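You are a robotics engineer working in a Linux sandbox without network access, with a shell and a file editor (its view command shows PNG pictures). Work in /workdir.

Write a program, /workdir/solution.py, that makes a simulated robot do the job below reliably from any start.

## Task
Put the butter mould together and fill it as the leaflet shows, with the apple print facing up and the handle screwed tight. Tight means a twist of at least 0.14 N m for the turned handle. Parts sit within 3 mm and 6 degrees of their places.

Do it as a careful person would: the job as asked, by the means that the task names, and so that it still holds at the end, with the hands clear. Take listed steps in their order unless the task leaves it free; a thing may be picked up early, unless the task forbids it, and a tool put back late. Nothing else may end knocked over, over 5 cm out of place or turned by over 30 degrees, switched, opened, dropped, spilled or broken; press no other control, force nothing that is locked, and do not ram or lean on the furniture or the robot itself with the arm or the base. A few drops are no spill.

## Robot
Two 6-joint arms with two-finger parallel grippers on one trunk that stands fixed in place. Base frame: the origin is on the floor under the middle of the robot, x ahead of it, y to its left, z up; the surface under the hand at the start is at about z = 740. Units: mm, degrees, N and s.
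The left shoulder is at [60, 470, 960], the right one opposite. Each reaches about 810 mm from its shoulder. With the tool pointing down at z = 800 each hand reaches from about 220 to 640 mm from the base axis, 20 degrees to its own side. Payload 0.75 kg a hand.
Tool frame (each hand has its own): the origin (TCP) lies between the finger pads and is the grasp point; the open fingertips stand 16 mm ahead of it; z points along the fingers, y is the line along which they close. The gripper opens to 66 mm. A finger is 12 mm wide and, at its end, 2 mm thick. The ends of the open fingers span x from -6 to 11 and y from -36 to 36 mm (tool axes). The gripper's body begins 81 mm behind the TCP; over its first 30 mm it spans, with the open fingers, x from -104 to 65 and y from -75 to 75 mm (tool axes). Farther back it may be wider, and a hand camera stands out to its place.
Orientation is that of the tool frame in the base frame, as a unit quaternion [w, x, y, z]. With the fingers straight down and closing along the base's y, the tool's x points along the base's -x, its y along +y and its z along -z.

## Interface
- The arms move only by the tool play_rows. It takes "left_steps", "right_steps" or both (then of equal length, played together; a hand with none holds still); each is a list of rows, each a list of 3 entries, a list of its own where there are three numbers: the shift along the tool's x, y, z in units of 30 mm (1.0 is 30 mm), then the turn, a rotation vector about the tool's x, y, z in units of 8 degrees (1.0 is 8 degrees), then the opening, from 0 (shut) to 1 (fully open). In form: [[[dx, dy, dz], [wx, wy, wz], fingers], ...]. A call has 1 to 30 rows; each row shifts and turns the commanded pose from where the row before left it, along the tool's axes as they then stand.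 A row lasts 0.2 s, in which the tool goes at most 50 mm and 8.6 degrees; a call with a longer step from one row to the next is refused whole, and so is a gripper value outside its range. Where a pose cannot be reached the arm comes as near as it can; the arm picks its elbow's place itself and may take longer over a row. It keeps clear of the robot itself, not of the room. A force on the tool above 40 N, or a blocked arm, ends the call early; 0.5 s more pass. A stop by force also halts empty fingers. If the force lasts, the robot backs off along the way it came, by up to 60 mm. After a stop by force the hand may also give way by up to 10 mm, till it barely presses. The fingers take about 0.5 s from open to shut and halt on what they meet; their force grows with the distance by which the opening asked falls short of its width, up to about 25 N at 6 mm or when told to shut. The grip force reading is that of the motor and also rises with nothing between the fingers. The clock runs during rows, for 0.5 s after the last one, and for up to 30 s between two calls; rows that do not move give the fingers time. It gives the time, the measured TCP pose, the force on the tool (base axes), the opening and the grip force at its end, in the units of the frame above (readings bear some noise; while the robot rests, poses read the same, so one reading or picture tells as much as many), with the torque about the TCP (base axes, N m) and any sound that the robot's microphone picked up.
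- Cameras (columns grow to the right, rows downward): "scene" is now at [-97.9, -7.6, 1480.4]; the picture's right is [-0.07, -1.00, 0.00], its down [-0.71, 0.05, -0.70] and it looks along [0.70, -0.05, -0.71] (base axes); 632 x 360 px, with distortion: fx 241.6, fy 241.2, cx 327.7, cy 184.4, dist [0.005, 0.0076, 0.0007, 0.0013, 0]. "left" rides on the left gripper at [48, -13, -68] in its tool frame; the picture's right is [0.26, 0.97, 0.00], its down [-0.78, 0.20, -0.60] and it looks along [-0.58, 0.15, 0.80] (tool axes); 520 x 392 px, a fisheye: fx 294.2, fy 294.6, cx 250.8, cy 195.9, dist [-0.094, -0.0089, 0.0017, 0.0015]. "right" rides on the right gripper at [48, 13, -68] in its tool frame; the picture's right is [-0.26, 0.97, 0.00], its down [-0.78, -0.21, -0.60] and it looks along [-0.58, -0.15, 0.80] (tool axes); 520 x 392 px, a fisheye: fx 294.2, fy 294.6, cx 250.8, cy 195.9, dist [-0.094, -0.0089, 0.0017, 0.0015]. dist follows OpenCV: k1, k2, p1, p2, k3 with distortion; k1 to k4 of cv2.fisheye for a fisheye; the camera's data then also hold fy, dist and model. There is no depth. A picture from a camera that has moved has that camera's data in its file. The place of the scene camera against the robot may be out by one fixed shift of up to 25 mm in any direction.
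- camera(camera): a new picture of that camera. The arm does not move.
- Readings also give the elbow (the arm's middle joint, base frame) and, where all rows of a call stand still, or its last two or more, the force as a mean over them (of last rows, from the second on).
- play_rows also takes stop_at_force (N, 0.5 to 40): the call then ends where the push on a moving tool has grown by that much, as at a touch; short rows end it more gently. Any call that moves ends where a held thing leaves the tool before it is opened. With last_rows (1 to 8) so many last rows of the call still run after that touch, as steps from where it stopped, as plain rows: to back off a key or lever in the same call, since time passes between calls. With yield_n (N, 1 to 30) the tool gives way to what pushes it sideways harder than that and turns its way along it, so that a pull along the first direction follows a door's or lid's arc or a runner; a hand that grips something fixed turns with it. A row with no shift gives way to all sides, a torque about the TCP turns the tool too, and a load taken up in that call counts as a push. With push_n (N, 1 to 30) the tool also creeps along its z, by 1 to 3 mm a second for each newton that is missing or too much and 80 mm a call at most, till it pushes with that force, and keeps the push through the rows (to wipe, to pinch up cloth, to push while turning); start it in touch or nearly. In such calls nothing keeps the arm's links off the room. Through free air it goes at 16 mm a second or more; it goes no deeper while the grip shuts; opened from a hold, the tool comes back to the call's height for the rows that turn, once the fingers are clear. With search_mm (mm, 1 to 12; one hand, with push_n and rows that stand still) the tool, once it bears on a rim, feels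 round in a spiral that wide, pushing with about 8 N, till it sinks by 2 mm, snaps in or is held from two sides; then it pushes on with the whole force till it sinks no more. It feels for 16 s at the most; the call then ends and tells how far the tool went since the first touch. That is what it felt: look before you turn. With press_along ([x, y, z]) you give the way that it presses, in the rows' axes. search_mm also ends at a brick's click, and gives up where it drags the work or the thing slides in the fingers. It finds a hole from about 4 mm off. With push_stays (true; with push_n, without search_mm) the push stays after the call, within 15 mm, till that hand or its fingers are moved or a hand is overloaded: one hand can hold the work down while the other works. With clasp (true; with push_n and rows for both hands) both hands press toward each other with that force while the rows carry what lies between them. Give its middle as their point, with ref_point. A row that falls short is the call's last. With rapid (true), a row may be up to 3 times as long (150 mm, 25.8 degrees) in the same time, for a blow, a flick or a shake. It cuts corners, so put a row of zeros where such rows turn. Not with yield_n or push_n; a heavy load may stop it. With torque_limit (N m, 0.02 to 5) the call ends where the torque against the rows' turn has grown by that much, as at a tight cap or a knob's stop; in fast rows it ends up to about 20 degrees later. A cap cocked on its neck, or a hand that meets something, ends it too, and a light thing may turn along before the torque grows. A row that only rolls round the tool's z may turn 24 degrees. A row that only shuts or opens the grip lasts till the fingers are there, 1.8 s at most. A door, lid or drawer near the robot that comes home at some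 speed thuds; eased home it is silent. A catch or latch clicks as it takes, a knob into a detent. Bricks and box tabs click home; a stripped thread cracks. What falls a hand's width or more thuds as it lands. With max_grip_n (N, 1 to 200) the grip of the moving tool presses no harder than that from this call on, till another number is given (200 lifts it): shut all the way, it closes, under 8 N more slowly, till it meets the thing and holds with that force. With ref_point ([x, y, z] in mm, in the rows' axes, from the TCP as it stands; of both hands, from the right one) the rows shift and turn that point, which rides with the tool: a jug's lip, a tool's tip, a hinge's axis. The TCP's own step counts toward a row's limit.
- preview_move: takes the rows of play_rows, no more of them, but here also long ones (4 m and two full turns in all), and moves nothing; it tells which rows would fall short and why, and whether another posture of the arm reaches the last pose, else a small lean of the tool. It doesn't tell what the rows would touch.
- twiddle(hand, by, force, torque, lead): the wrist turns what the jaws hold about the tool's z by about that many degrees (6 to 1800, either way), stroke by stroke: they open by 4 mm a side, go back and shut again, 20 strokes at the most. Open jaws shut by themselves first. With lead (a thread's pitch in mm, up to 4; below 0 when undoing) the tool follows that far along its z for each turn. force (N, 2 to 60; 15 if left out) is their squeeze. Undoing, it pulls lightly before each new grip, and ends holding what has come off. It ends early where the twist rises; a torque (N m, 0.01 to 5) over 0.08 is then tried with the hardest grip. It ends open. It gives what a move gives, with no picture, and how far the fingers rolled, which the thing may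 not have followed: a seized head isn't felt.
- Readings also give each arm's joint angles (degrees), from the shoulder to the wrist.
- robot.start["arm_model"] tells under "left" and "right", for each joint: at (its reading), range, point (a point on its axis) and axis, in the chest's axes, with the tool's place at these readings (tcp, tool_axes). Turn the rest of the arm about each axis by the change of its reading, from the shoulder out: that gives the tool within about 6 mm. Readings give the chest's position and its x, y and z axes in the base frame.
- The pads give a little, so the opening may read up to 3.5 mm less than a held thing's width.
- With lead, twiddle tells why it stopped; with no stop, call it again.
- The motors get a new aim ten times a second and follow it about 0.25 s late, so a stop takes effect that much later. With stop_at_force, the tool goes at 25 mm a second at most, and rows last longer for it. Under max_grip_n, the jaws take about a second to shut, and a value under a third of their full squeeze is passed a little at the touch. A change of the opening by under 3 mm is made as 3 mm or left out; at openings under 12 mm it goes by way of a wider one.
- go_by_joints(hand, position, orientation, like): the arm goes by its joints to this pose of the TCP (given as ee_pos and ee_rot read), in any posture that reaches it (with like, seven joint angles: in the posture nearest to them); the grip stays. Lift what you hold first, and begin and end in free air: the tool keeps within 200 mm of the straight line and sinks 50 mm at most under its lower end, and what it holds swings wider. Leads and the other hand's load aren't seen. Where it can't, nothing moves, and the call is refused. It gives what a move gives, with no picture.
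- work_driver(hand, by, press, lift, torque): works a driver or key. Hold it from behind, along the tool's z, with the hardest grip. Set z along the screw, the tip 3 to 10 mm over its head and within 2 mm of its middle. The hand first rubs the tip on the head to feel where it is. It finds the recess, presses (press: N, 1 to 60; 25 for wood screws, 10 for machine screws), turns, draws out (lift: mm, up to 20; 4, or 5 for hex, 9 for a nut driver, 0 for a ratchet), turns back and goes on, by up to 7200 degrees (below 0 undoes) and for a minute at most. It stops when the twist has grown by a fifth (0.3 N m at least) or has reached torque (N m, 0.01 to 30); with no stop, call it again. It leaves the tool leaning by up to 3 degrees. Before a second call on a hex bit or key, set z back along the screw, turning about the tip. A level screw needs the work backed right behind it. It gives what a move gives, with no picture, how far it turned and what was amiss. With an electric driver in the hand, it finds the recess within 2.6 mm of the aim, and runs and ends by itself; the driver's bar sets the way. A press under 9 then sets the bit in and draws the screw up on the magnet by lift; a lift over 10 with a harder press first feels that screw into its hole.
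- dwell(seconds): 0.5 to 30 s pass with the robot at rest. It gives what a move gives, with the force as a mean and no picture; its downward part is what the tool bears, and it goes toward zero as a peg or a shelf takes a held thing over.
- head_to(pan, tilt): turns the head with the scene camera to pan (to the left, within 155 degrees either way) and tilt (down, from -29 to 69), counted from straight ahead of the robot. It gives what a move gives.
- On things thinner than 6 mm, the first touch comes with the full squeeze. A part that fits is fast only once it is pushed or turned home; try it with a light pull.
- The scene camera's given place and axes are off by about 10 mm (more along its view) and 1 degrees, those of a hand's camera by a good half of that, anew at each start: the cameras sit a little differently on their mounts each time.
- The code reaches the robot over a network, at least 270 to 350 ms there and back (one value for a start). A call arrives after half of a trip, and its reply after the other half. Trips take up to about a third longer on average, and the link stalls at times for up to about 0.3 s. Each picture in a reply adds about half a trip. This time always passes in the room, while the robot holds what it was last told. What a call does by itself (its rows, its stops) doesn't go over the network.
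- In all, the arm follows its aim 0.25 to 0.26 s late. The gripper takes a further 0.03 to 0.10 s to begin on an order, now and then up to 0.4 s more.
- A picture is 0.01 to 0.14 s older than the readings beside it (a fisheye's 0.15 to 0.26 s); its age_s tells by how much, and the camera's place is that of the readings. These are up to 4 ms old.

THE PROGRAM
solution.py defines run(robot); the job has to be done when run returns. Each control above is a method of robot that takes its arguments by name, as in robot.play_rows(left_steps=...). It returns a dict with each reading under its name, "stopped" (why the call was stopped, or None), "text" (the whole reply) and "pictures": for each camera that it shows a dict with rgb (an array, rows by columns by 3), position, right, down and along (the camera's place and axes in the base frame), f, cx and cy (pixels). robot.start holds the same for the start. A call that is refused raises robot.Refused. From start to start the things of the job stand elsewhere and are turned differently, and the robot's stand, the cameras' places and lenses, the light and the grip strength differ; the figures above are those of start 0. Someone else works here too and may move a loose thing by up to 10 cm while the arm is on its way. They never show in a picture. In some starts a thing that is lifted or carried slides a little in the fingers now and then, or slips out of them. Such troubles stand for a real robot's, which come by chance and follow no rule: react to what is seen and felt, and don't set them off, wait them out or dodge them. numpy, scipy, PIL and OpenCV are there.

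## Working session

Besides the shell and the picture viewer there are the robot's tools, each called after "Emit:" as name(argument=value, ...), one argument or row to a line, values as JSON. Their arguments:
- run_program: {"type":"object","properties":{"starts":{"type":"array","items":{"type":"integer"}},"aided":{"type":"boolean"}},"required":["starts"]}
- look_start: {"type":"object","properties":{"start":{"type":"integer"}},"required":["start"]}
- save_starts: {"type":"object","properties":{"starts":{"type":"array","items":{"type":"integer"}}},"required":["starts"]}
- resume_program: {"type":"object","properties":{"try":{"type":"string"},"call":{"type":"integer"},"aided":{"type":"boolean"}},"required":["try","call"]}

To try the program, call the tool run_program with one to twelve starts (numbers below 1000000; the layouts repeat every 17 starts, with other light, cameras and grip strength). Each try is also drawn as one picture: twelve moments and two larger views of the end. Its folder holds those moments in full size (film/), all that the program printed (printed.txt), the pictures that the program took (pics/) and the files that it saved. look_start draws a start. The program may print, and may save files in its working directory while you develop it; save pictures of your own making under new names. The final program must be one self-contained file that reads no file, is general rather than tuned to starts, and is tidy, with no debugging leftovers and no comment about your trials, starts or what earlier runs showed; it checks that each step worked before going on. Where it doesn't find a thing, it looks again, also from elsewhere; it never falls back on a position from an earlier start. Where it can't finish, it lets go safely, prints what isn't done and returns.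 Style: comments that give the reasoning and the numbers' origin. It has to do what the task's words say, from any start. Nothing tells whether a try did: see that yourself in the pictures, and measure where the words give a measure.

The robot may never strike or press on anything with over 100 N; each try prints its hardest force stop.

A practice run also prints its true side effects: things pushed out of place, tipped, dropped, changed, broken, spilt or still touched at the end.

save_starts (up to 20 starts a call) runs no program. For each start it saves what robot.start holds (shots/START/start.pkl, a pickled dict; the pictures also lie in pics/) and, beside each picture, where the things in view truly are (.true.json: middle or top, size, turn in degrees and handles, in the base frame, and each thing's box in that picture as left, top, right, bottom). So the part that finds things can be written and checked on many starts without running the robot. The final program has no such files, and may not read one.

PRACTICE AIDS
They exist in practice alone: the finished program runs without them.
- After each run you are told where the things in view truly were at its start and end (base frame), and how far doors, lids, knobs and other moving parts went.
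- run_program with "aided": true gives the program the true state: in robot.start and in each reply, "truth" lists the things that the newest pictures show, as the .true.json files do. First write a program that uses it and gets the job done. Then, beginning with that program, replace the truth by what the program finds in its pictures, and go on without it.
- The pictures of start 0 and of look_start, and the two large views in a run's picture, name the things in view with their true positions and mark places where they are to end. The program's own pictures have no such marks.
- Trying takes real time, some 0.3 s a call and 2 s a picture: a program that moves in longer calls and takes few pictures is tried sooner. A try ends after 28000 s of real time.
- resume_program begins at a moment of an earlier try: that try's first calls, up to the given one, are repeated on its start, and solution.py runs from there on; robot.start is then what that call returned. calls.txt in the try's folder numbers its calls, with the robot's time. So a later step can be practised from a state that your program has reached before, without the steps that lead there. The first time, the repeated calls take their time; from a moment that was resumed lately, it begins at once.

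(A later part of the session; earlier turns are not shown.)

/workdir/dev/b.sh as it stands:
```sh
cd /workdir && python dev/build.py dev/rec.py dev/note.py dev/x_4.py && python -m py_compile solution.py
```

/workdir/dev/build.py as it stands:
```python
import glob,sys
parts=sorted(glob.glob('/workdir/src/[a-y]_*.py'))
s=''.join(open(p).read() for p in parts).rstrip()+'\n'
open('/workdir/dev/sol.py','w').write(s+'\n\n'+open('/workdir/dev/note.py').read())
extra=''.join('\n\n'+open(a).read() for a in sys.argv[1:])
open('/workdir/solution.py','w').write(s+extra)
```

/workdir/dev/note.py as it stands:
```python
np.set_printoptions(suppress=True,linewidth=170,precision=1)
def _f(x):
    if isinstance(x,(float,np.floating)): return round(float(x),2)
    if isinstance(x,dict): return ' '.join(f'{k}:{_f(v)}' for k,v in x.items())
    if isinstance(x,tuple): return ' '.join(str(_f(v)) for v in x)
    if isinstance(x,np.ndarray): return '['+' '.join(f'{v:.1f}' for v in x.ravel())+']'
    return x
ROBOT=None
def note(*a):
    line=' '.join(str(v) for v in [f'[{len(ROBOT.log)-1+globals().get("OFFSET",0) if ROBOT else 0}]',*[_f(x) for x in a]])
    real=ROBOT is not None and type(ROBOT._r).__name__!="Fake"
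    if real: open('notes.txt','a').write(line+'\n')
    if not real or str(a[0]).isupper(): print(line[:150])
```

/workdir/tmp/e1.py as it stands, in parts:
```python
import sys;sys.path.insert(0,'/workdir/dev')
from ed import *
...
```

```bash
cd /workdir && cat > dev/ed.py <<'E'
import os
def _p(path): return '/workdir/'+path if os.path.exists('/workdir/'+path) else f'/workdir/src/{path}.py'
def sub(path,a,b,n=1):
    path=_p(path);s=open(path).read();assert s.count(a)>=1,(path,a);open(path,'w').write(s.replace(a,b,n))
def between(path,a,b,new):
    "replace from the start of a up to the start of b"
    path=_p(path);s=open(path).read();i=s.index(a);j=s.index(b,i) if b else len(s);open(path,'w').write(s[:i]+new+s[j:])
E
python tmp/e1.py && sh dev/b.sh && cd dev && timeout 500 python kin.py > ../tmp/kin2.txt 2>&1; grep -vE "site|nearer handle" ../tmp/kin2.txt | cut -c1-110
```

```text
layout 0
   nearer butter inf 4.43 carry right [-126.7 10.8 0.0 0.0 0.0 103.0] 0
   nearer base inf 4.31 slide right [-28.7 74.7 0.0 0.0 0.0 -20.0] 0
   nearer side inf 1.57 slide left [20.0 -36.7 0.0 0.0 0.0 23.0] 0
   done 17 acts 3551 rows 5 s
layout 1
   nearer end inf 4.7 slide right [-37.5 4.7 0.0 0.0 0.0 -23.0] -25
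   plan clamp 3.05 left [-0.0 -34.2 44.2 -104.1 104.1 37.9] 0
   plan butter 2.31 right [12.1 -0.0 43.7 -169.1 0.0 61.6] 0
   done 15 acts 3238 rows 5 s
layout 2
   nearer print inf 4.54 carry left [129.9 94.1 0.0 -0.0 -0.0 -178.0] 0
   nearer base 10.52 3.98 slide left [39.1 -113.5 0.0 0.0 0.0 -0.0] 0
   plan clamp 6.72 right [0.0 8.0 41.1 -110.4 -110.4 -29.6] -45
   nearer clamp 6.72 7.13 slide right [-48.3 -12.9 0.0 0.0 0.0 -40.0] -45
   done 16 acts 3312 rows 5 s
layout 3
   plan print 5.32 left [-42.2 0.0 19.0 177.3 -0.0 31.3] 0
   nearer print 5.32 4.56 slide left [-46.9 110.5 0.0 0.0 0.0 -20.0] 0
   plan end 2.54 right [-0.0 -8.4 61.7 -104.1 104.1 37.9] 0
   done 15 acts 3248 rows 4 s
layout 4
   done 14 acts 3012 rows 4 s
layout 5
   plan print 3.45 left [39.5 0.0 19.6 -0.0 -175.0 -0.0] 0
   plan clamp 8.43 right [0.0 19.2 44.2 104.1 104.1 -37.9] -45
   nearer clamp 8.43 8.42 slide right [119.1 -14.6 0.0 0.0 0.0 -20.0] -45
   done 14 acts 3120 rows 5 s
layout 6
   plan side 5.7 left [32.5 -0.0 66.0 -171.7 0.0 54.1] 12
   nearer side 5.7 1.6 slide left [-5.9 -34.0 0.0 0.0 0.0 23.0] 0
   plan clamp 6.44 right [0.0 17.1 44.6 113.4 113.4 -25.1] -30
   nearer clamp 6.44 6.25 slide right [4.2 119.9 -0.0 0.0 0.0 -40.0] -30
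   done 16 acts 3351 rows 5 s
layout 7
   plan end 3.93 right [-0.0 -1.8 69.3 -100.8 100.8 41.8] -15
   nearer end 3.93 2.44 slide right [-34.7 -5.4 0.0 0.0 0.0 -23.0] 0
   plan clamp 6.97 right [-0.0 -33.6 44.5 -107.3 107.3 33.8] 30
   nearer clamp 6.97 8.48 carry right [86.3 -124.8 0.0 0.0 0.0 119.0] 30
   plan clamp 2.24 left [-0.0 -33.6 44.5 -107.3 107.3 33.8] 0
   done 15 acts 3233 rows 5 s
layout 8
   nearer butter inf 4.51 carry left [113.2 -84.9 0.0 -0.0 -0.0 -122.0] 0
   nearer base 7.47 3.09 slide left [-97.1 70.5 0.0 0.0 0.0 0.0] 0
   done 15 acts 3197 rows 5 s
layout 9
   nearer base 4.74 3.03 slide left [-49.9 2.6 0.0 0.0 0.0 20.0] 0
   plan end 3.35 right [-0.0 -1.7 69.7 -104.1 104.1 37.9] -15
   nearer end 3.35 2.49 slide right [-10.9 -27.5 0.0 0.0 0.0 -23.0] 0
   plan clamp 2.55 right [-0.0 -34.2 44.2 -104.1 104.1 37.9] 0
   done 16 acts 3337 rows 5 s
layout 10
   nearer print inf 4.46 carry left [-128.2 -1.2 0.0 0.0 0.0 40.0] 0
   nearer butter inf 4.69 carry right [55.1 184.0 -6.5 0.0 0.0 82.0] 0
   nearer base 5.94 2.56 slide left [-5.6 79.8 0.0 0.0 0.0 20.0] 0
   plan end 6.67 right [-0.0 -11.7 68.8 -97.5 97.5 45.5] -15
   nearer end 6.67 4.34 slide right [-31.5 -11.5 0.0 0.0 0.0 -23.0] -15
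   done 18 acts 3754 rows 6 s
layout 11
   done 13 acts 2918 rows 3 s
layout 12
   nearer butter inf 4.55 carry right [55.4 153.6 0.0 0.0 0.0 -23.0] 0
   plan end 4.77 right [-0.0 -11.7 68.8 -97.5 97.5 45.5] -15
   nearer end 4.77 4.29 slide right [-27.6 -16.5 0.0 0.0 0.0 -23.0] 0
   plan clamp 7.72 left [-0.0 -19.2 44.2 -104.1 104.1 37.9] -45
   nearer clamp 7.72 8.31 slide left [-117.8 -22.9 0.0 0.0 0.0 -0.0] -45
   done 16 acts 3446 rows 5 s
layout 13
   nearer print inf 4.35 carry left [-2.7 -99.1 0.0 0.0 0.0 175.0] 0
   nearer butter inf 4.72 carry right [185.8 77.2 0.0 0.0 0.0 -10.0] 0
   plan end 5.71 right [-0.0 -1.8 69.3 -100.8 100.8 41.8] -15
   nearer end 5.71 1.45 slide right [-37.7 6.1 0.0 0.0 0.0 -23.0] 0
   done 17 acts 3519 rows 6 s
layout 14
   done 13 acts 2939 rows 3 s
layout 15
   nearer butter inf 4.71 carry right [21.6 211.1 0.0 0.0 0.0 172.0] 0
   done 14 acts 3196 rows 5 s
layout 16
   plan print 5.7 right [-38.3 0.0 21.5 0.0 145.0 0.0] 0
   nearer print 5.7 6.1 slide left [24.9 117.4 0.0 0.0 0.0 40.0] 0
   plan clamp 6.67 right [0.0 18.6 44.5 107.3 107.3 -33.8] -30
   nearer clamp 6.67 7.66 slide right [-5.6 79.8 0.0 0.0 0.0 -40.0] -30
   done 15 acts 3278 rows 5 s
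```

```bash
cd /workdir && ls && wc -l src/* && ls runs | tail -5 && cat dev/b.sh && cat dev/x_8.py && cat dev/x_4.py
```

```text
__pycache__
ck60.pkl
ck80.pkl
dev
pics
runs
shots
solution.py
src
start0
tmp
   128 src/a_geometry.py
   175 src/b_shapes.py
   160 src/c_vision.py
   307 src/d_world.py
   279 src/e_find.py
   187 src/f_arm.py
   262 src/g_plan.py
   530 src/h_job.py
   242 src/i_steps.py
  2270 total
038_start56
038_start57
038_start58
038_start59
038_start60
cd /workdir && python dev/build.py dev/rec.py dev/note.py dev/x_4.py && python -m py_compile solution.py
DROP={'print','butter','press'}
_li=Hands.lower_into
def _drop(s,arm,seat):
    body=arm.held
    if body.kind not in DROP or s.world.handled['dropped '+body.kind]: return _li(s,arm,seat)
    s.world.handled['dropped '+body.kind]=1
    rng=np.random.default_rng(int(abs(s.base.pose()[0,3])*1e4)+len(body.kind))
    for _ in range(30):
        a=rng.uniform(0,360);d=rng.uniform(5,90 if body.kind=='print' else 60)
        T=shift(z=FITS[body.kind].entry+25+rng.uniform(8,22))@seat()@turn(z=a)@shift(d)@turn(z=rng.uniform(-35,35)-a)@inv(body.local)
        if np.isfinite(reach_cost(arm,T)): break
    s.go(arm,arm.joints_for(T));note('FORCED',body.kind,unstep(inv(seat())@body.pose()))
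    arm.set_opening(66);arm.set_opening(66);arm.rise(30);arm.set_opening(0)
    raise Trouble('dropped')
Hands.lower_into=_drop
Hands.screw=lambda s,h:True
RESUME=None
def checkpoint(J):
    if not hasattr(J.robot,"_r") or type(J.robot._r).__name__=="Fake": return
    W=J.world;r=J.robot;J.robot=None
    for a in J.arms: a.robot=None;a.reply={k:v for k,v in a.reply.items() if k!='pictures'}
    class P(_pickle.Pickler):
        def persistent_id(s,o):
            if isinstance(o,type) and o.__name__ in globals() and globals()[o.__name__] is o: return ('g',o.__name__)
            if isinstance(o,Shape): return ('s',[k for k,v in SHAPES.items() if v is o][0])
    P(open(f'ck{len(r.log)-1+OFFSET}.pkl','wb')).dump(J)
    J.robot=r
    for a in J.arms: a.robot=r
OFFSET=0
def restore(robot,path):
    global OFFSET
    class U(_pickle.Unpickler):
        def persistent_load(s,i): return globals()[i[1]] if i[0]=='g' else SHAPES[i[1]]
    J=U(open(path,'rb')).load();J.robot=robot;OFFSET=int(path.split('ck')[-1][:-4])
    for a in J.arms: a.robot=robot
    return J
_run=run;_Job=Job
def run(robot):
    global ROBOT
    ROBOT=robot=Recorder(robot)
    if RESUME:
        J=restore(robot,RESUME);J.survey0=J.survey
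        def first(*a): del J.survey,J.calibrate,J.survey0
        J.survey=first;J.calibrate=lambda:None
        _Job.__init__=lambda s,r:None;_Job.__new__=lambda c,*a:J
    try: _run(robot)
    except SystemExit: note('END')
    finally: robot.dump()
```

```bash
cd /workdir && cat src/f_arm.py src/g_plan.py
```

```text
# -------------------------------------------------------------------- motion

def read_pose(reply, side):
    w, x, y, z = reply[side + "_ee_rot"]
    return pose(Rotation.from_quat([x, y, z, w]).as_matrix(), reply[side + "_ee_pos"])


def between(A, B, n):
    """n poses on the straight way from A to B, the last one B."""
    turning = unstep(inv(A) @ B)[3:]
    return np.array([pose((A @ turn(*turning * t))[:3, :3], A[:3, 3] + t * (B - A)[:3, 3]) for t in np.arange(1, n + 1) / n])


class Arm(Linkage):
    """Drives one arm to true poses.

    Friction lets each joint rest anywhere within a band round its command, which is up to 10 mm at
    the tool. A shake of the command half as wide again as that band hardly moves the arm but takes it
    to the band's middle, to about 0.7 mm. What then still lacks (sag, load) is learnt and added.
    """

    # Half the band of each joint, measured by moving it to and fro: the hand 300 mm out from the shoulder, and 520 mm.
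    BAND_NEAR, BAND_FAR = np.array([[0.16, 0.6, 0.48, 0.24, 0.3, 0.26], [0.16, 0.95, 0.48, 0.24, 0.3, 0.26]])
    SAG_FAR = np.array([0.0, -0.7, 0.0, 0.0, 0.0, 0.0])  # what the command has to add against the arm's weight
    MOST_BIAS = np.array([1.2, 2.5, 2.8, 2.3, 2.3, 2.0])  # the most that load and friction call for in free air
    PHASE = np.array([1, 0, 2, 3, 0, 1])  # in rows, four to a shake; chosen so that the joints do not add up

    def __init__(self, world, robot, side):
        self.robot, self.command = robot, read_pose(robot.start, side)
        super().__init__(world, side, solve_joints(side, self.command))
        self.opening, self.width = 66.0, robot.start[side + "_gripper_width"]
        self.gains = white_balance(robot.start["pictures"][side]["rgb"])
        self.bias, self.lessons = np.zeros(6), 0  # lessons: how often the bias was corrected at this place
        self.adrift = False  # whether the robot's command is known only roughly
        self.parked, self.held, self.grip = False, None, None

    @staticmethod
    def stretch(q):
        """How far out the hand is at joint readings: 0 for near, 1 for far."""
        out = UPPER_ARM * np.sin(np.radians(q[..., 1] + ELBOW_KINK)) + FOREARM * np.sin(np.radians(q[..., 1] + q[..., 2]))
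        return ramp(out, 300, 520)

    def friction(self, path):
        """The band and the sag at each of a path's joint readings."""
        far = self.stretch(path)[:, None]
        return self.BAND_NEAR + far * (self.BAND_FAR - self.BAND_NEAR), far * self.SAG_FAR

    def pose(self):
        return self.tool.pose()

    def call(self, control, **options):
        """Runs one of the robot's controls. Returns why it ended early, if it did."""
        reply = getattr(self.robot, control)(**options)
        for arm in self.world.arms:
            arm.moved_to(solve_joints(arm.side, read_pose(reply, arm.side)))
            arm.width = reply[arm.side + "_gripper_width"]
        self.reply = reply
        why = reply["stopped"] or next((key for key in reply if "out of reach" in key), None)
        if why or "push_n" in options:
            self.command, self.adrift = read_pose(reply, self.side), "the commanded pose is now the measured" not in str(why)
        return why

    def play(self, commands, pace=1.0, **options):
        """Plays a list of commanded poses as rows."""
        rows, poses = [], []
        for target in commands:
            v = unstep(inv(self.command) @ target)
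            n = int(max(np.linalg.norm(v[:3]) / 48, np.linalg.norm(v[3:]) / 8.4) / pace) + 1  # a row's limits
            for T in between(self.command, target, n):
                v, self.command = unstep(inv(self.command) @ T), T
                rows.append([(v[:3] / 30).tolist(), (v[3:] / 8).tolist(), self.opening / 66])
                poses.append(T)
        for i in range(0, len(rows), 30):
            why = self.call("play_rows", **{self.side + "_steps": rows[i:i + 30]}, **options)
            stop = re.match(r"stopped in row (\d+).*force on the tool passed", why or "")
            if stop and pace > 0.1:
                # Far out, friction and load alone can read as 40 N; going on slowly cures that.
                note("FORCE", why[:18], self.side, self.q)
                return self.play(poses[i + int(stop[1]) - 1:], 0.12 if pace == 1 else 0.06, **options)
            if why:
                raise Trouble(why)

    def follow(self, path, push):
        """Commands a path of joint readings; push is what each row adds against friction, in bands."""
        band, sag = self.friction(path)
        self.play([chain(self.side, q)[0] for q in np.clip(path + push * band + sag + self.bias, JOINT_LOW - 4, JOINT_HIGH + 0.3)])

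    def sweep(self, corners, pace):
        """Goes through joint readings at an even pace (mm a row), easing in and out, since jerks read as forces."""
        corners = [self.q, *corners]
        fine = np.vstack([[self.q]] + [np.linspace(a, b, 13)[1:] for a, b in zip(corners, corners[1:])])
        tips = np.array([chain(self.side, q)[0][:3, 3] for q in fine])
        rows = np.maximum(np.linalg.norm(np.diff(tips, axis=0), axis=1) / pace,
                          (np.abs(np.diff(fine, axis=0)) / [4, 4, 4, 6, 6, 7]).max(1))
        rows = np.r_[0, np.cumsum(rows + 1e-9)]
        n = int(rows[-1]) + 3
        ease = np.minimum(np.minimum(np.arange(1, n + 1), np.arange(n, 0, -1)), 2.5)
        path = np.array([np.interp(np.cumsum(ease) / ease.sum() * rows[-1], rows, c) for c in fine.T]).T
        path[1:-1] = (path[:-2] + 2 * path[1:-1] + path[2:]) / 4
        self.follow(path, np.clip(np.diff(path, axis=0, prepend=[self.q]) * 5, -1, 1))
        self.lessons = 0

    def travel(self, goal):
        """Goes to joint readings by a clear way."""
        self.sweep(route(self, goal), 10.0 if self.laden() else 16.0 if self.held else 30.0)

    def laden(self):
        return self.held is not None and self.held.kind == "base"

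    def line(self, T, pace=4.0, start=None):
        """Goes straight to a true pose, so many mm a row, under a shake that dies away there. Returns what the joints lack."""
        start = self.pose() if start is None else start
        v = unstep(inv(start) @ T)
        poses = between(start, T, int(max(np.linalg.norm(v[:3]) / pace, np.linalg.norm(v[3:]) / (0.5 * pace))) + 2)
        path = self.joints_for(np.array([*poses, *[T] * 12]))
        if joint_room(path).min() < min(joint_room(self.q), 0) - 0.1:
            raise Trouble(f"the {self.side} arm cannot reach")
        k, width = np.arange(len(path))[:, None], 0.5 if self.laden() else 1.55
        self.follow(path, width * np.minimum((len(path) - 1 - k) / 14, 1) * np.cos((k + self.PHASE) * np.pi / 2))
        return path[-1] - self.q

    def settle(self, T, within=1.5, tries=4):
        """Goes straight to a pose in free air and corrects until it is that near (twice as much in height)."""
        place, bias = np.inf, None
        for _ in range(tries):
            lack, self.lessons = self.line(T), self.lessons + 1
            error = np.linalg.norm((self.pose() - T)[:3, 3] * [1, 1, 0.5])
            if error > 5 and np.linalg.norm(self.pose()[:3, 3] - place) < 2:
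                self.bias = bias  # the hand did not follow the correction: it touches something, and more would only press
                break
            # A small lack is mostly the shake's own scatter, so it is averaged; a large one is taken nearly whole.
            place, bias, share = self.pose()[:3, 3], self.bias, 0.85 if error > 2.5 else max(0.85 / self.lessons, 0.35)
            self.bias = np.clip(bias + share * np.clip(lack, -2.5, 2.5), -self.MOST_BIAS, self.MOST_BIAS)
            if self.adrift:
                self.command = chain(self.side, self.q + self.friction(self.q[None])[1][0])[0]
                self.bias, self.lessons, self.adrift = np.zeros(6), 0, False
            if error < within:
                break

    def rise(self, height):
        """Goes straight up; at the end of the arm's reach, up and back."""
        T = shift(z=height) @ self.pose()
        if joint_room(self.joints_for(between(self.pose(), T, 5))).min() > -0.05:
            self.settle(T, 4.0, 2)
        else:
            self.sweep([within_reach(self, T, 0)], 6.0)

    def feel_in(self, force, width):
        """Presses down and feels round in a spiral until the held part sinks into its place."""
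        why = self.call("play_rows", **{self.side + "_steps": [[[0, 0, 0], [0, 0, 0], self.opening / 66]] * 5},
                        push_n=force, search_mm=width, press_along=(-self.command[2, :3]).tolist())
        note("feel", why and why[28:70], self.reply.get(f"the {self.side} tool went since the first touch"))
        self.anchor()

    def anchor(self):
        """After a push the robot's command is not known; a stop at the lightest touch sets it to the measured pose."""
        if self.adrift:
            why = self.call("play_rows", **{self.side + "_steps": [[(-self.command[2, :3] / 30).tolist(), [0, 0, 0], self.opening / 66]] * 6},
                            stop_at_force=0.5)
            note("anchor", why and why[:50], self.adrift)
            if not why:
                self.command = read_pose(self.reply, self.side)

    def roll(self, angle, pace, **options):
        """Turns the hand about its own axis, so many degrees a row. Returns why it ended early, if it did."""
        rows = int(abs(angle) / pace) + 1
        for n in [30] * (rows // 30) + [rows % 30] * (rows % 30 > 0):
            self.command = self.command @ turn(z=angle * n / rows)
            why = self.call("play_rows", **{self.side + "_steps": [[[0, 0, 0], [0, 0, angle / rows / 8], self.opening / 66]] * n}, **options)
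            if why:
                return why

    def twist(self):
        """The torque with which the held thing resists a roll (N m)."""
        return -np.dot(self.reply[self.side + "_wrist_torque"], read_pose(self.reply, self.side)[:3, 2])

    def set_opening(self, width, **options):
        self.opening = float(np.clip(width, 0, 66))
        self.play([self.command] * 3, **options)

    def picture(self, mask=True):
        picture = Picture(self.robot.camera(camera=self.side)["pictures"][self.side], self.gains, self)
        if mask:
            self.world.mask_robot(picture)
        return picture


# ------------------------------------------------------------------ planning

@functools.lru_cache(maxsize=64)
def hand_points(width):
    """Points over the hand in tool axes, and the room that each needs: none at the tips, more farther back."""
    fingers = [np.linspace(c[i], c[i + 1], n).reshape(-1, 3) for c in Fingers(width).corners for i, n in ((0, 9), (1, 4))]
    body = [(x, y, z) for x in np.linspace(-104, 65, 9) for y in np.linspace(-75, 75, 8) for z in (-81, -130)
            if z == -81 or x in (-104, 65) or abs(y) == 75]
    camera = [(x, y, z) for x, z in ((45, -66), (66, -54), (78, -73)) for y in (-35, -12, 12, 35)]
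    P = np.vstack([*fingers, body, camera])
    return P, np.minimum(0.06 * np.linalg.norm(P[:, ::2] - [3.5, 16], axis=1), 6.0)


PALM = np.array([(x, s * y, z) for x, y, z in ((-104, 75, -81), (65, 75, -81), (66, 35, -54), (78, 35, -73)) for s in (1, -1)])
HAND = Shape("dark", [(-104, 78, -78, 78, -230, -54), (-25, 22, -65, 65, -54, 16)])  # a hand as an obstacle to the other


def clearance(world, P, ignore=()):
    """How far each point is from the table, from what stands on it, and from the robot's trunk and shoulders."""
    x, y, z = np.moveaxis(P, -1, 0)
    room = np.min([z - TABLE - world.relief[cells(P)], np.maximum(x - 175, z - 832), np.hypot(x - 60, abs(y) - 470) - 115], 0)
    for body in world.bodies:
        if body not in ignore:
            near = np.linalg.norm(P - body.middle(), axis=-1) < body.shape.radius + np.minimum(room, 40)
            room[near] = np.minimum(room[near], body.shape.distance(apply(inv(body.pose()), P[near])))
    return room


def gaps(body, poses, others, free=True):
    """Seen from above, how far the body and its riders keep from the others, and within a map's free cells, at each of the poses."""
    free = np.full(GRID.shape[:2], free, np.uint8)
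    for other in others:
        if not other.rides_on(body):
            cv2.fillConvexPoly(free, cv2.convexHull(np.int32(cells(apply(other.pose(), other.shape.points))[::-1]).T.copy()), 0)
    room = CELL * cv2.distanceTransform(free, cv2.DIST_L2, 3).clip(0, 50)
    P = np.vstack([apply(inv(body.pose()) @ b.pose(), np.vstack([b.shape.points[::3], b.shape.skin[::3]])) for b in body.group()])
    return room[cells(P @ poses[:, :3, :3].transpose(0, 2, 1) + poses[:, None, :3, 3])].min(1)


def leaning(x, y, z, azimuth, lean):
    """The tool pose whose fingertips reach down to a point, leaning toward an azimuth with the camera underneath."""
    return shift(x, y, z + 5 * abs(np.sin(np.radians(lean)))) @ turn(z=azimuth) @ turn(y=-lean) @ DOWN @ shift(-3.5, 0, -16)


class Grip:
    """One way to pinch a part: the tool's pose in the part's axes before the fingers shut, and after.

    bend is the elbow's angle under which the part's weight begins to read as an overload; slack is the
    room between the open fingers and the part.
    """

    def __init__(self, before, after, width, cost, depth=14, skew=0, bend=0, slack=16):
        self.before, self.after, self.width, self.cost = before, after, width, cost
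        self.depth, self.skew, self.bend, self.slack = depth, skew, bend, slack

    def gape(self, body):
        """The opening with which to come down."""
        return self.width and min(self.width + self.slack + 0.8 * abs(self.skew) + 2.2 * abs(body.lean), 66.0)


def pinches(top, depth, azimuth, width, offsets=(0,), skews=(0,), cost=0.0, roll=0, bend=0, centre=(0, 0), stance=np.eye(4)):
    """Grips that go so deep under the top and close across the azimuth, for a part in the given stance.
    The offsets from the centre count away from the hand's camera; the first is the best.

    The pads stay flat on the part however the hand leans about the closing line, and leaning outward
    adds up to 120 mm of reach. A part may also be met askew or rolled: it turns as the fingers shut.
    """
    grips = []
    for offset, way, lean, skew in itertools.product(offsets, (azimuth, azimuth + 180), range(-30, 51, 5), skews):
        place = inv(stance) @ shift(*centre, top - depth) @ turn(z=way) @ shift(offset)
        G = leaning(0.5 * depth * np.tan(np.radians(lean)), 0, 0, 0, lean)
        price = cost + abs(offset - offsets[0]) / 30 + (lean / 35) ** 2 + abs(skew) / 25 + 0.5 * bool(skew)
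        grips.append(Grip(place @ turn(z=skew) @ turn(x=roll) @ G, place @ G, width, price, depth, skew, bend))
    return grips


def pinches_round(xs, top, depth, width, cost):
    """Grips from all sides, for pegs; without a width, the shut fingers are set on the places."""
    return [g for x in xs for azimuth in range(0, 180, 15) for g in pinches(top, depth, azimuth, width, cost=cost, centre=(x, 0))]


def pinches_lying(a, b, cost):
    """Grips on the lying handle, squarely between two points (z, radius) on opposite sides of its outline."""
    pairs = [apply(LYING, [(0, s * a[1], a[0]), (0, -s * b[1], b[0])])[:, :2] for s in (1, -1)[:1 + bool(a[1])]]
    return [g for A, B in pairs for g in pinches(LYING[2, 3] + 7, 14, heading(A - B) + 90, np.linalg.norm(A - B),
                                                 cost=cost, centre=(A + B) / 2, stance=LYING)]


def pinches_flat(azimuth, width, *centres):
    """Grips on a clamp that lies on either face."""
    return [g for way in (0, 180) for centre in centres for g in
            pinches(10, 7.5, azimuth, width, skews=(0, -20, 20), cost=0.5, centre=centre, stance=shift(z=5) @ turn(y=90) @ turn(z=way))]


def horn_grips():
    """Grips on the horn beside a side's notch: the only hold on a side that lies flat. At 45 degrees they also stand it up."""
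    poses = [shift(x, 0, 74) @ turn(z=face) @ shift(-1) @ turn(y=angle) @ turn(z=way) @ DOWN @ shift(-3.5, 0, -16)
             for x in (-84.1, 84.1) for face in (90, 270) for angle in (42, 45, 48) for way in (0, 180)]
    return [Grip(G, G, 8.2, 2.0, 8, slack=5.5) for G in poses]


def knob_grips(pitches):
    """Grips across the handle's knob, at these angles between the hand and the handle's axis."""
    poses = [shift(z=29.5) @ turn(y=pitch) @ turn(z=way) @ DOWN @ shift(-3, 0, -6) for pitch in pitches for way in (0, 180)]
    return [Grip(G, G, 33.4, 0.0) for G in poses]


def turning_grips(kind):
    """Grips from all round, with which it can be stood on its end, and from there on its foot.
    The butter is held near its middle, since it would swing in so light a grip; a clamp at one of its legs."""
    low, high = SHAPES[kind].boxes[:, 0].min(0), SHAPES[kind].boxes[:, 1].max(0)
    size, grips = high - low, []
    length = np.eye(3)[size.argmax()]
    aside, beyond = {"butter": (12, 10), "clamp": (45, 2.5)}.get(kind, (size.max() / 2 - 20, 2.5))
    for axis, end, angle, way in itertools.product(np.nonzero(size < 58)[0], (1, -1), range(-105, 106, 15), (0, 180)):
        y, z = np.eye(3)[axis], -end * length
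        G = pose(np.c_[np.cross(y, z), y, z], (low + high) / 2 - aside * z) @ turn(y=angle) @ turn(z=way) @ shift(-3.5, 0, beyond - 16)
        grips.append(Grip(G, G, size[axis], 0.5, 8, bend=45 * (kind == "butter")))
    return grips


SCREWING_GRIPS = [Grip(G, G, 33.4, 0.0) for way in range(0, 360, 15) for G in [shift(z=29.5) @ turn(z=way) @ DOWN]]
# Grips that carry a part. The base is taken by the ridge between its slots. Sides and clamps are
# taken off their middle, so that the camera has a groove or an end in view and can tell if they slide.
GRIPS = {
    "base": pinches(23.5, 7.5, 0, 58, (0, -20, 20), bend=70),
    "print": pinches(12, 9.5, 0, 57, (0, -20, 20, -35, 35))
    + [g for roll in (-4, 4) for g in pinches(12, 8.5, 0, 57, (0, -20, 20, -35, 35), cost=1.5, roll=roll)],
    "side": pinches(76, 28, 0, 12, (-24, -36, -14), (0, -12, 12)),
    "end": pinches(66, 22, 90, 10, (0, -10)) + pinches(66, 14, 90, 10, (0, -10), (0, -15, 15), 0.5),
    # Met askew in so shallow a grip, a clamp can tip over; it is better slid nearer first.
    "clamp": pinches(37, 10.5, 90, 10, (-16, -31)) + pinches(37, 10.5, 90, 10, (-16, -31), (-15, 15, -30, 30, -45, 45), 3.5),
    "butter": pinches(44, 18, 0, 54, (0, -12, 12), bend=45) + pinches(44, 13, 0, 54, (0, -22, 22, -32, 32), cost=2.0),
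    "press": pinches(16, 11.5, 0, 56.5, (0, -20, 20)) + pinches_round([0], 30, 11, 7.5, 1.5),
    "handle": knob_grips(np.arange(40, 141, 2.5)) + pinches_lying((42, 0), (0, 0), 0.5),
}
TURNING_GRIPS = {**{kind: turning_grips(kind) for kind in GRIPS if kind != "handle"}, "handle": knob_grips([45, 47.5, 50, 52.5])}
TURNING_GRIPS["side"] += horn_grips()
TURNING_GRIPS["clamp"] += pinches_flat(90, 18.2, (27.3, 0))
# Holds that are good enough for sliding a thing along the table. The print board can be hooked by a hole.
SLIDING_GRIPS = {
    **GRIPS,
    "base": pinches(23.5, 7.5, 0, 58, (0, -20, 20, -60, 60, -78, 78)) + pinches_round([-39, 39], 33, 7, 7.5, 2.5),
    "print": GRIPS["print"] + pinches_round([-39, 39], 12.8, 0, 0, 1.3),
    "end": GRIPS["end"] + pinches(66, 14, 90, 10, (0, -10), (-25, 25), 0.5),
    "clamp": pinches(37, 22, 90, 10, (0, -16, 16, -31, 31), (0, -15, 15, -30, 30, -45, 45))
    + pinches_flat(90, 18.2, (27.3, -25), (27.3, 0), (27.3, 25)) + pinches_flat(0, 9.6, (7, -47.4), (7, 47.4)),
    "handle": GRIPS["handle"] + pinches_lying((36.9, 16.7), (22.4, 16.7), 1.0) + pinches_lying((36.9, 16.7), (0, 12.8), 1.5),
}
APPROACH = 45.0  # a grip or a seat is come to from this far above


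def reach_cost(arm, T, rise=APPROACH, bend=0):
    """The cost of working at and above each tool pose: it rises toward the joints' limits and is infinite at them,
    or where the hand would meet the table. With the elbow under 40 degrees, less than 15 mm of reach is to spare."""
    q, above = arm.joints_for(T), arm.joints_for(shift(z=max(rise, APPROACH)) @ T)
    room, strain = np.minimum(joint_room(q), joint_room(above)), np.maximum(max(bend, 40) - np.minimum(q, above)[..., 2], 0)
    lowest = (T[..., 2, :3] @ PALM.T).min(-1) + T[..., 2, 3]
    return np.where((room > 0.08) & (lowest > TABLE + 5), 2 * (1 - np.minimum(room, 1)) ** 2 + (strain / 7) ** 1.5, np.inf)


@contextlib.contextmanager
def supposing(body, T):
    """Plan as though the body, and all that rides on it, stood at T."""
    local = body.local
    body.set_pose(T)
    yield
    body.local = local


def crowding(world, tool, opening, ignore=()):
    """The cost of the hand's being near things at a tool pose and on the way down to it."""
    P, need = hand_points(opening)
    P = apply(tool, P)
    room = (clearance(world, np.array([P, P + [0, 0, APPROACH / 2]]), ignore) - need).min(0)
    return np.inf if room.min() < 0 else 0.7 * ramp(room[need > 3].min(), 8, 0)


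def best_transfer(world, body, grips, goals, goal_cost=0.0, rise=APPROACH):
    """The cheapest (cost, arm, grip, goal's number) that takes the body from where it is to one of the goals."""
    start, goals, bend = body.upright(), np.reshape(goals, (-1, 4, 4)), grips[0].bend
    before, after, cost = (np.array([getattr(g, name) for g in grips]) for name in ("before", "after", "cost"))
    costs = np.full((2, len(goals), len(grips)), np.inf)
    for arm, table in zip(world.arms, costs):
        here = cost + reach_cost(arm, start @ before, APPROACH, bend)
        able = np.isfinite(here)
        table[:, able] = here[able] + reach_cost(arm, goals[:, None] @ after[able], rise, bend) + np.reshape(goal_cost, (-1, 1))
    best, crowd, tries = (np.inf, None, None, None), {}, 1500
    for a, k, i in zip(*np.unravel_index(np.argsort(costs, axis=None), costs.shape)):
        if costs[a, k, i] >= best[0] or not tries:
            break
        if i not in crowd:
            crowd[i] = crowding(world, start @ before[i], grips[i].gape(body))
        if costs[a, k, i] + crowd[i] < best[0]:
            tries -= 1
            with supposing(body, goals[k]):
                total = costs[a, k, i] + crowd[i] + crowding(world, goals[k] @ after[i], grips[i].width and grips[i].width + 5)
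            if total < best[0]:
                best = total, world.arms[a], grips[i], k
    return best


def onward_cost(arms, grips, starts, goals, rise=APPROACH):
    """For each of the starts, the cost of the best transfer to one of the goals, by reach alone."""
    before, after, cost = (np.array([getattr(g, name) for g in grips]) for name in ("before", "after", "cost"))
    best = np.full(len(starts), np.inf)
    for arm in arms:
        there = cost + reach_cost(arm, goals[:, None] @ after, rise, grips[0].bend).min(0)
        for i in np.argsort(there)[:min(np.isfinite(there).sum(), 150)]:
            best = np.minimum(best, there[i] + reach_cost(arm, starts @ before[i], APPROACH, grips[0].bend))
    return best


def within_reach(arm, T, back):
    """The joints for pose T, drawn back toward the shoulder by so much (to no nearer than 420 mm), and
    as much more as it takes."""
    inward = (SHOULDER[arm.side] - T[:3, 3]) * [1, 1, 0]
    back = np.clip(np.linalg.norm(inward) - 420, 0, back)
    q = arm.joints_for(np.array([shift(*unit(inward) * d) @ T for d in np.arange(back, back + 200, 8)]))
    return q[np.argmax(joint_room(q) > 0.05)]


def route(arm, goal):
    """Joint corners of the lowest way to the goal's joints on which the hand and its load keep clear."""
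    def room(points):
        return np.minimum(clearance(arm.world, points, load), HAND.distance(apply(inv(arm.other.pose()), points))) - need

    P, need = hand_points(max(arm.opening, arm.width))
    load = arm.tool.group()
    for body in load:
        P = np.vstack([P, apply(inv(arm.pose()) @ body.pose(), body.shape.points[::2])])
    need, ends, best = np.pad(need, (0, len(P) - len(need))), (arm.pose(), arm.pose_at(goal)), (-np.inf, None)
    for back, rise in itertools.product((0, 130), (0, 25, 50, 80, 110, 150, 190)):
        lifts = [max(min(U[2, 3] for U in ends) + rise - T[2, 3], 0) for T in ends]
        corners = [within_reach(arm, shift(z=lift) @ T, back) for T, lift in zip(ends, lifts) if lift > 5 or back] + [goal]
        path = np.vstack([np.linspace(a, b, int(np.abs(b - a).max() / 2) + 2)[1:] for a, b in zip([arm.q, *corners], corners)])
        cloud = np.array([apply(arm.pose_at(q), P) for q in path])
        # Each point keeps 18 mm, except that it may come and go from wherever it begins and ends.
        allowed = [room(apply(T, P)) - 3 + 0.25 * np.linalg.norm(cloud - apply(T, P), axis=-1) for T in ends]
        spare = (room(cloud) - np.minimum(np.minimum(*allowed), 18)).min()
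        if spare >= 0:
            return corners
        best = max(best, (spare, corners), key=lambda option: option[0])
    if best[0] < -10:
        raise Trouble(f"no clear way for the {arm.side} arm")
    return best[1]


def viewpoint(arm, point, distance, swing=0):
    """Joints that put a point in the free upper half of the camera's picture, the hand swung by about so much."""
    azimuth = heading(point - SHOULDER[arm.side]) + swing
    direction = unit(np.array([-0.38, -0.008 * arm.camera.local[1, 3], 0.92]))
    options = np.array(list(itertools.product(range(-90, 91, 15), range(-20, 31, 10), range(0, 151, 30))))
    T = np.array([shift(*point) @ turn(z=azimuth + a) @ turn(y=-10 - b) @ DOWN
                  @ shift(*-arm.camera.local[:3, 3] - (distance + c) * direction) for a, b, c in options])
    cost = reach_cost(arm, T) + ((options / [40, 25, 60]) ** 2).sum(1) + ramp(arm.joints_for(T)[:, 2], 125, 150) * 3
    for i in np.argsort(cost)[:np.isfinite(cost).sum()]:
        if clearance(arm.world, apply(T[i], hand_points(arm.width)[0])).min() > 35:
            return arm.joints_for(T[i])
    raise Trouble(f"the {arm.side} hand finds no place to look from")
```

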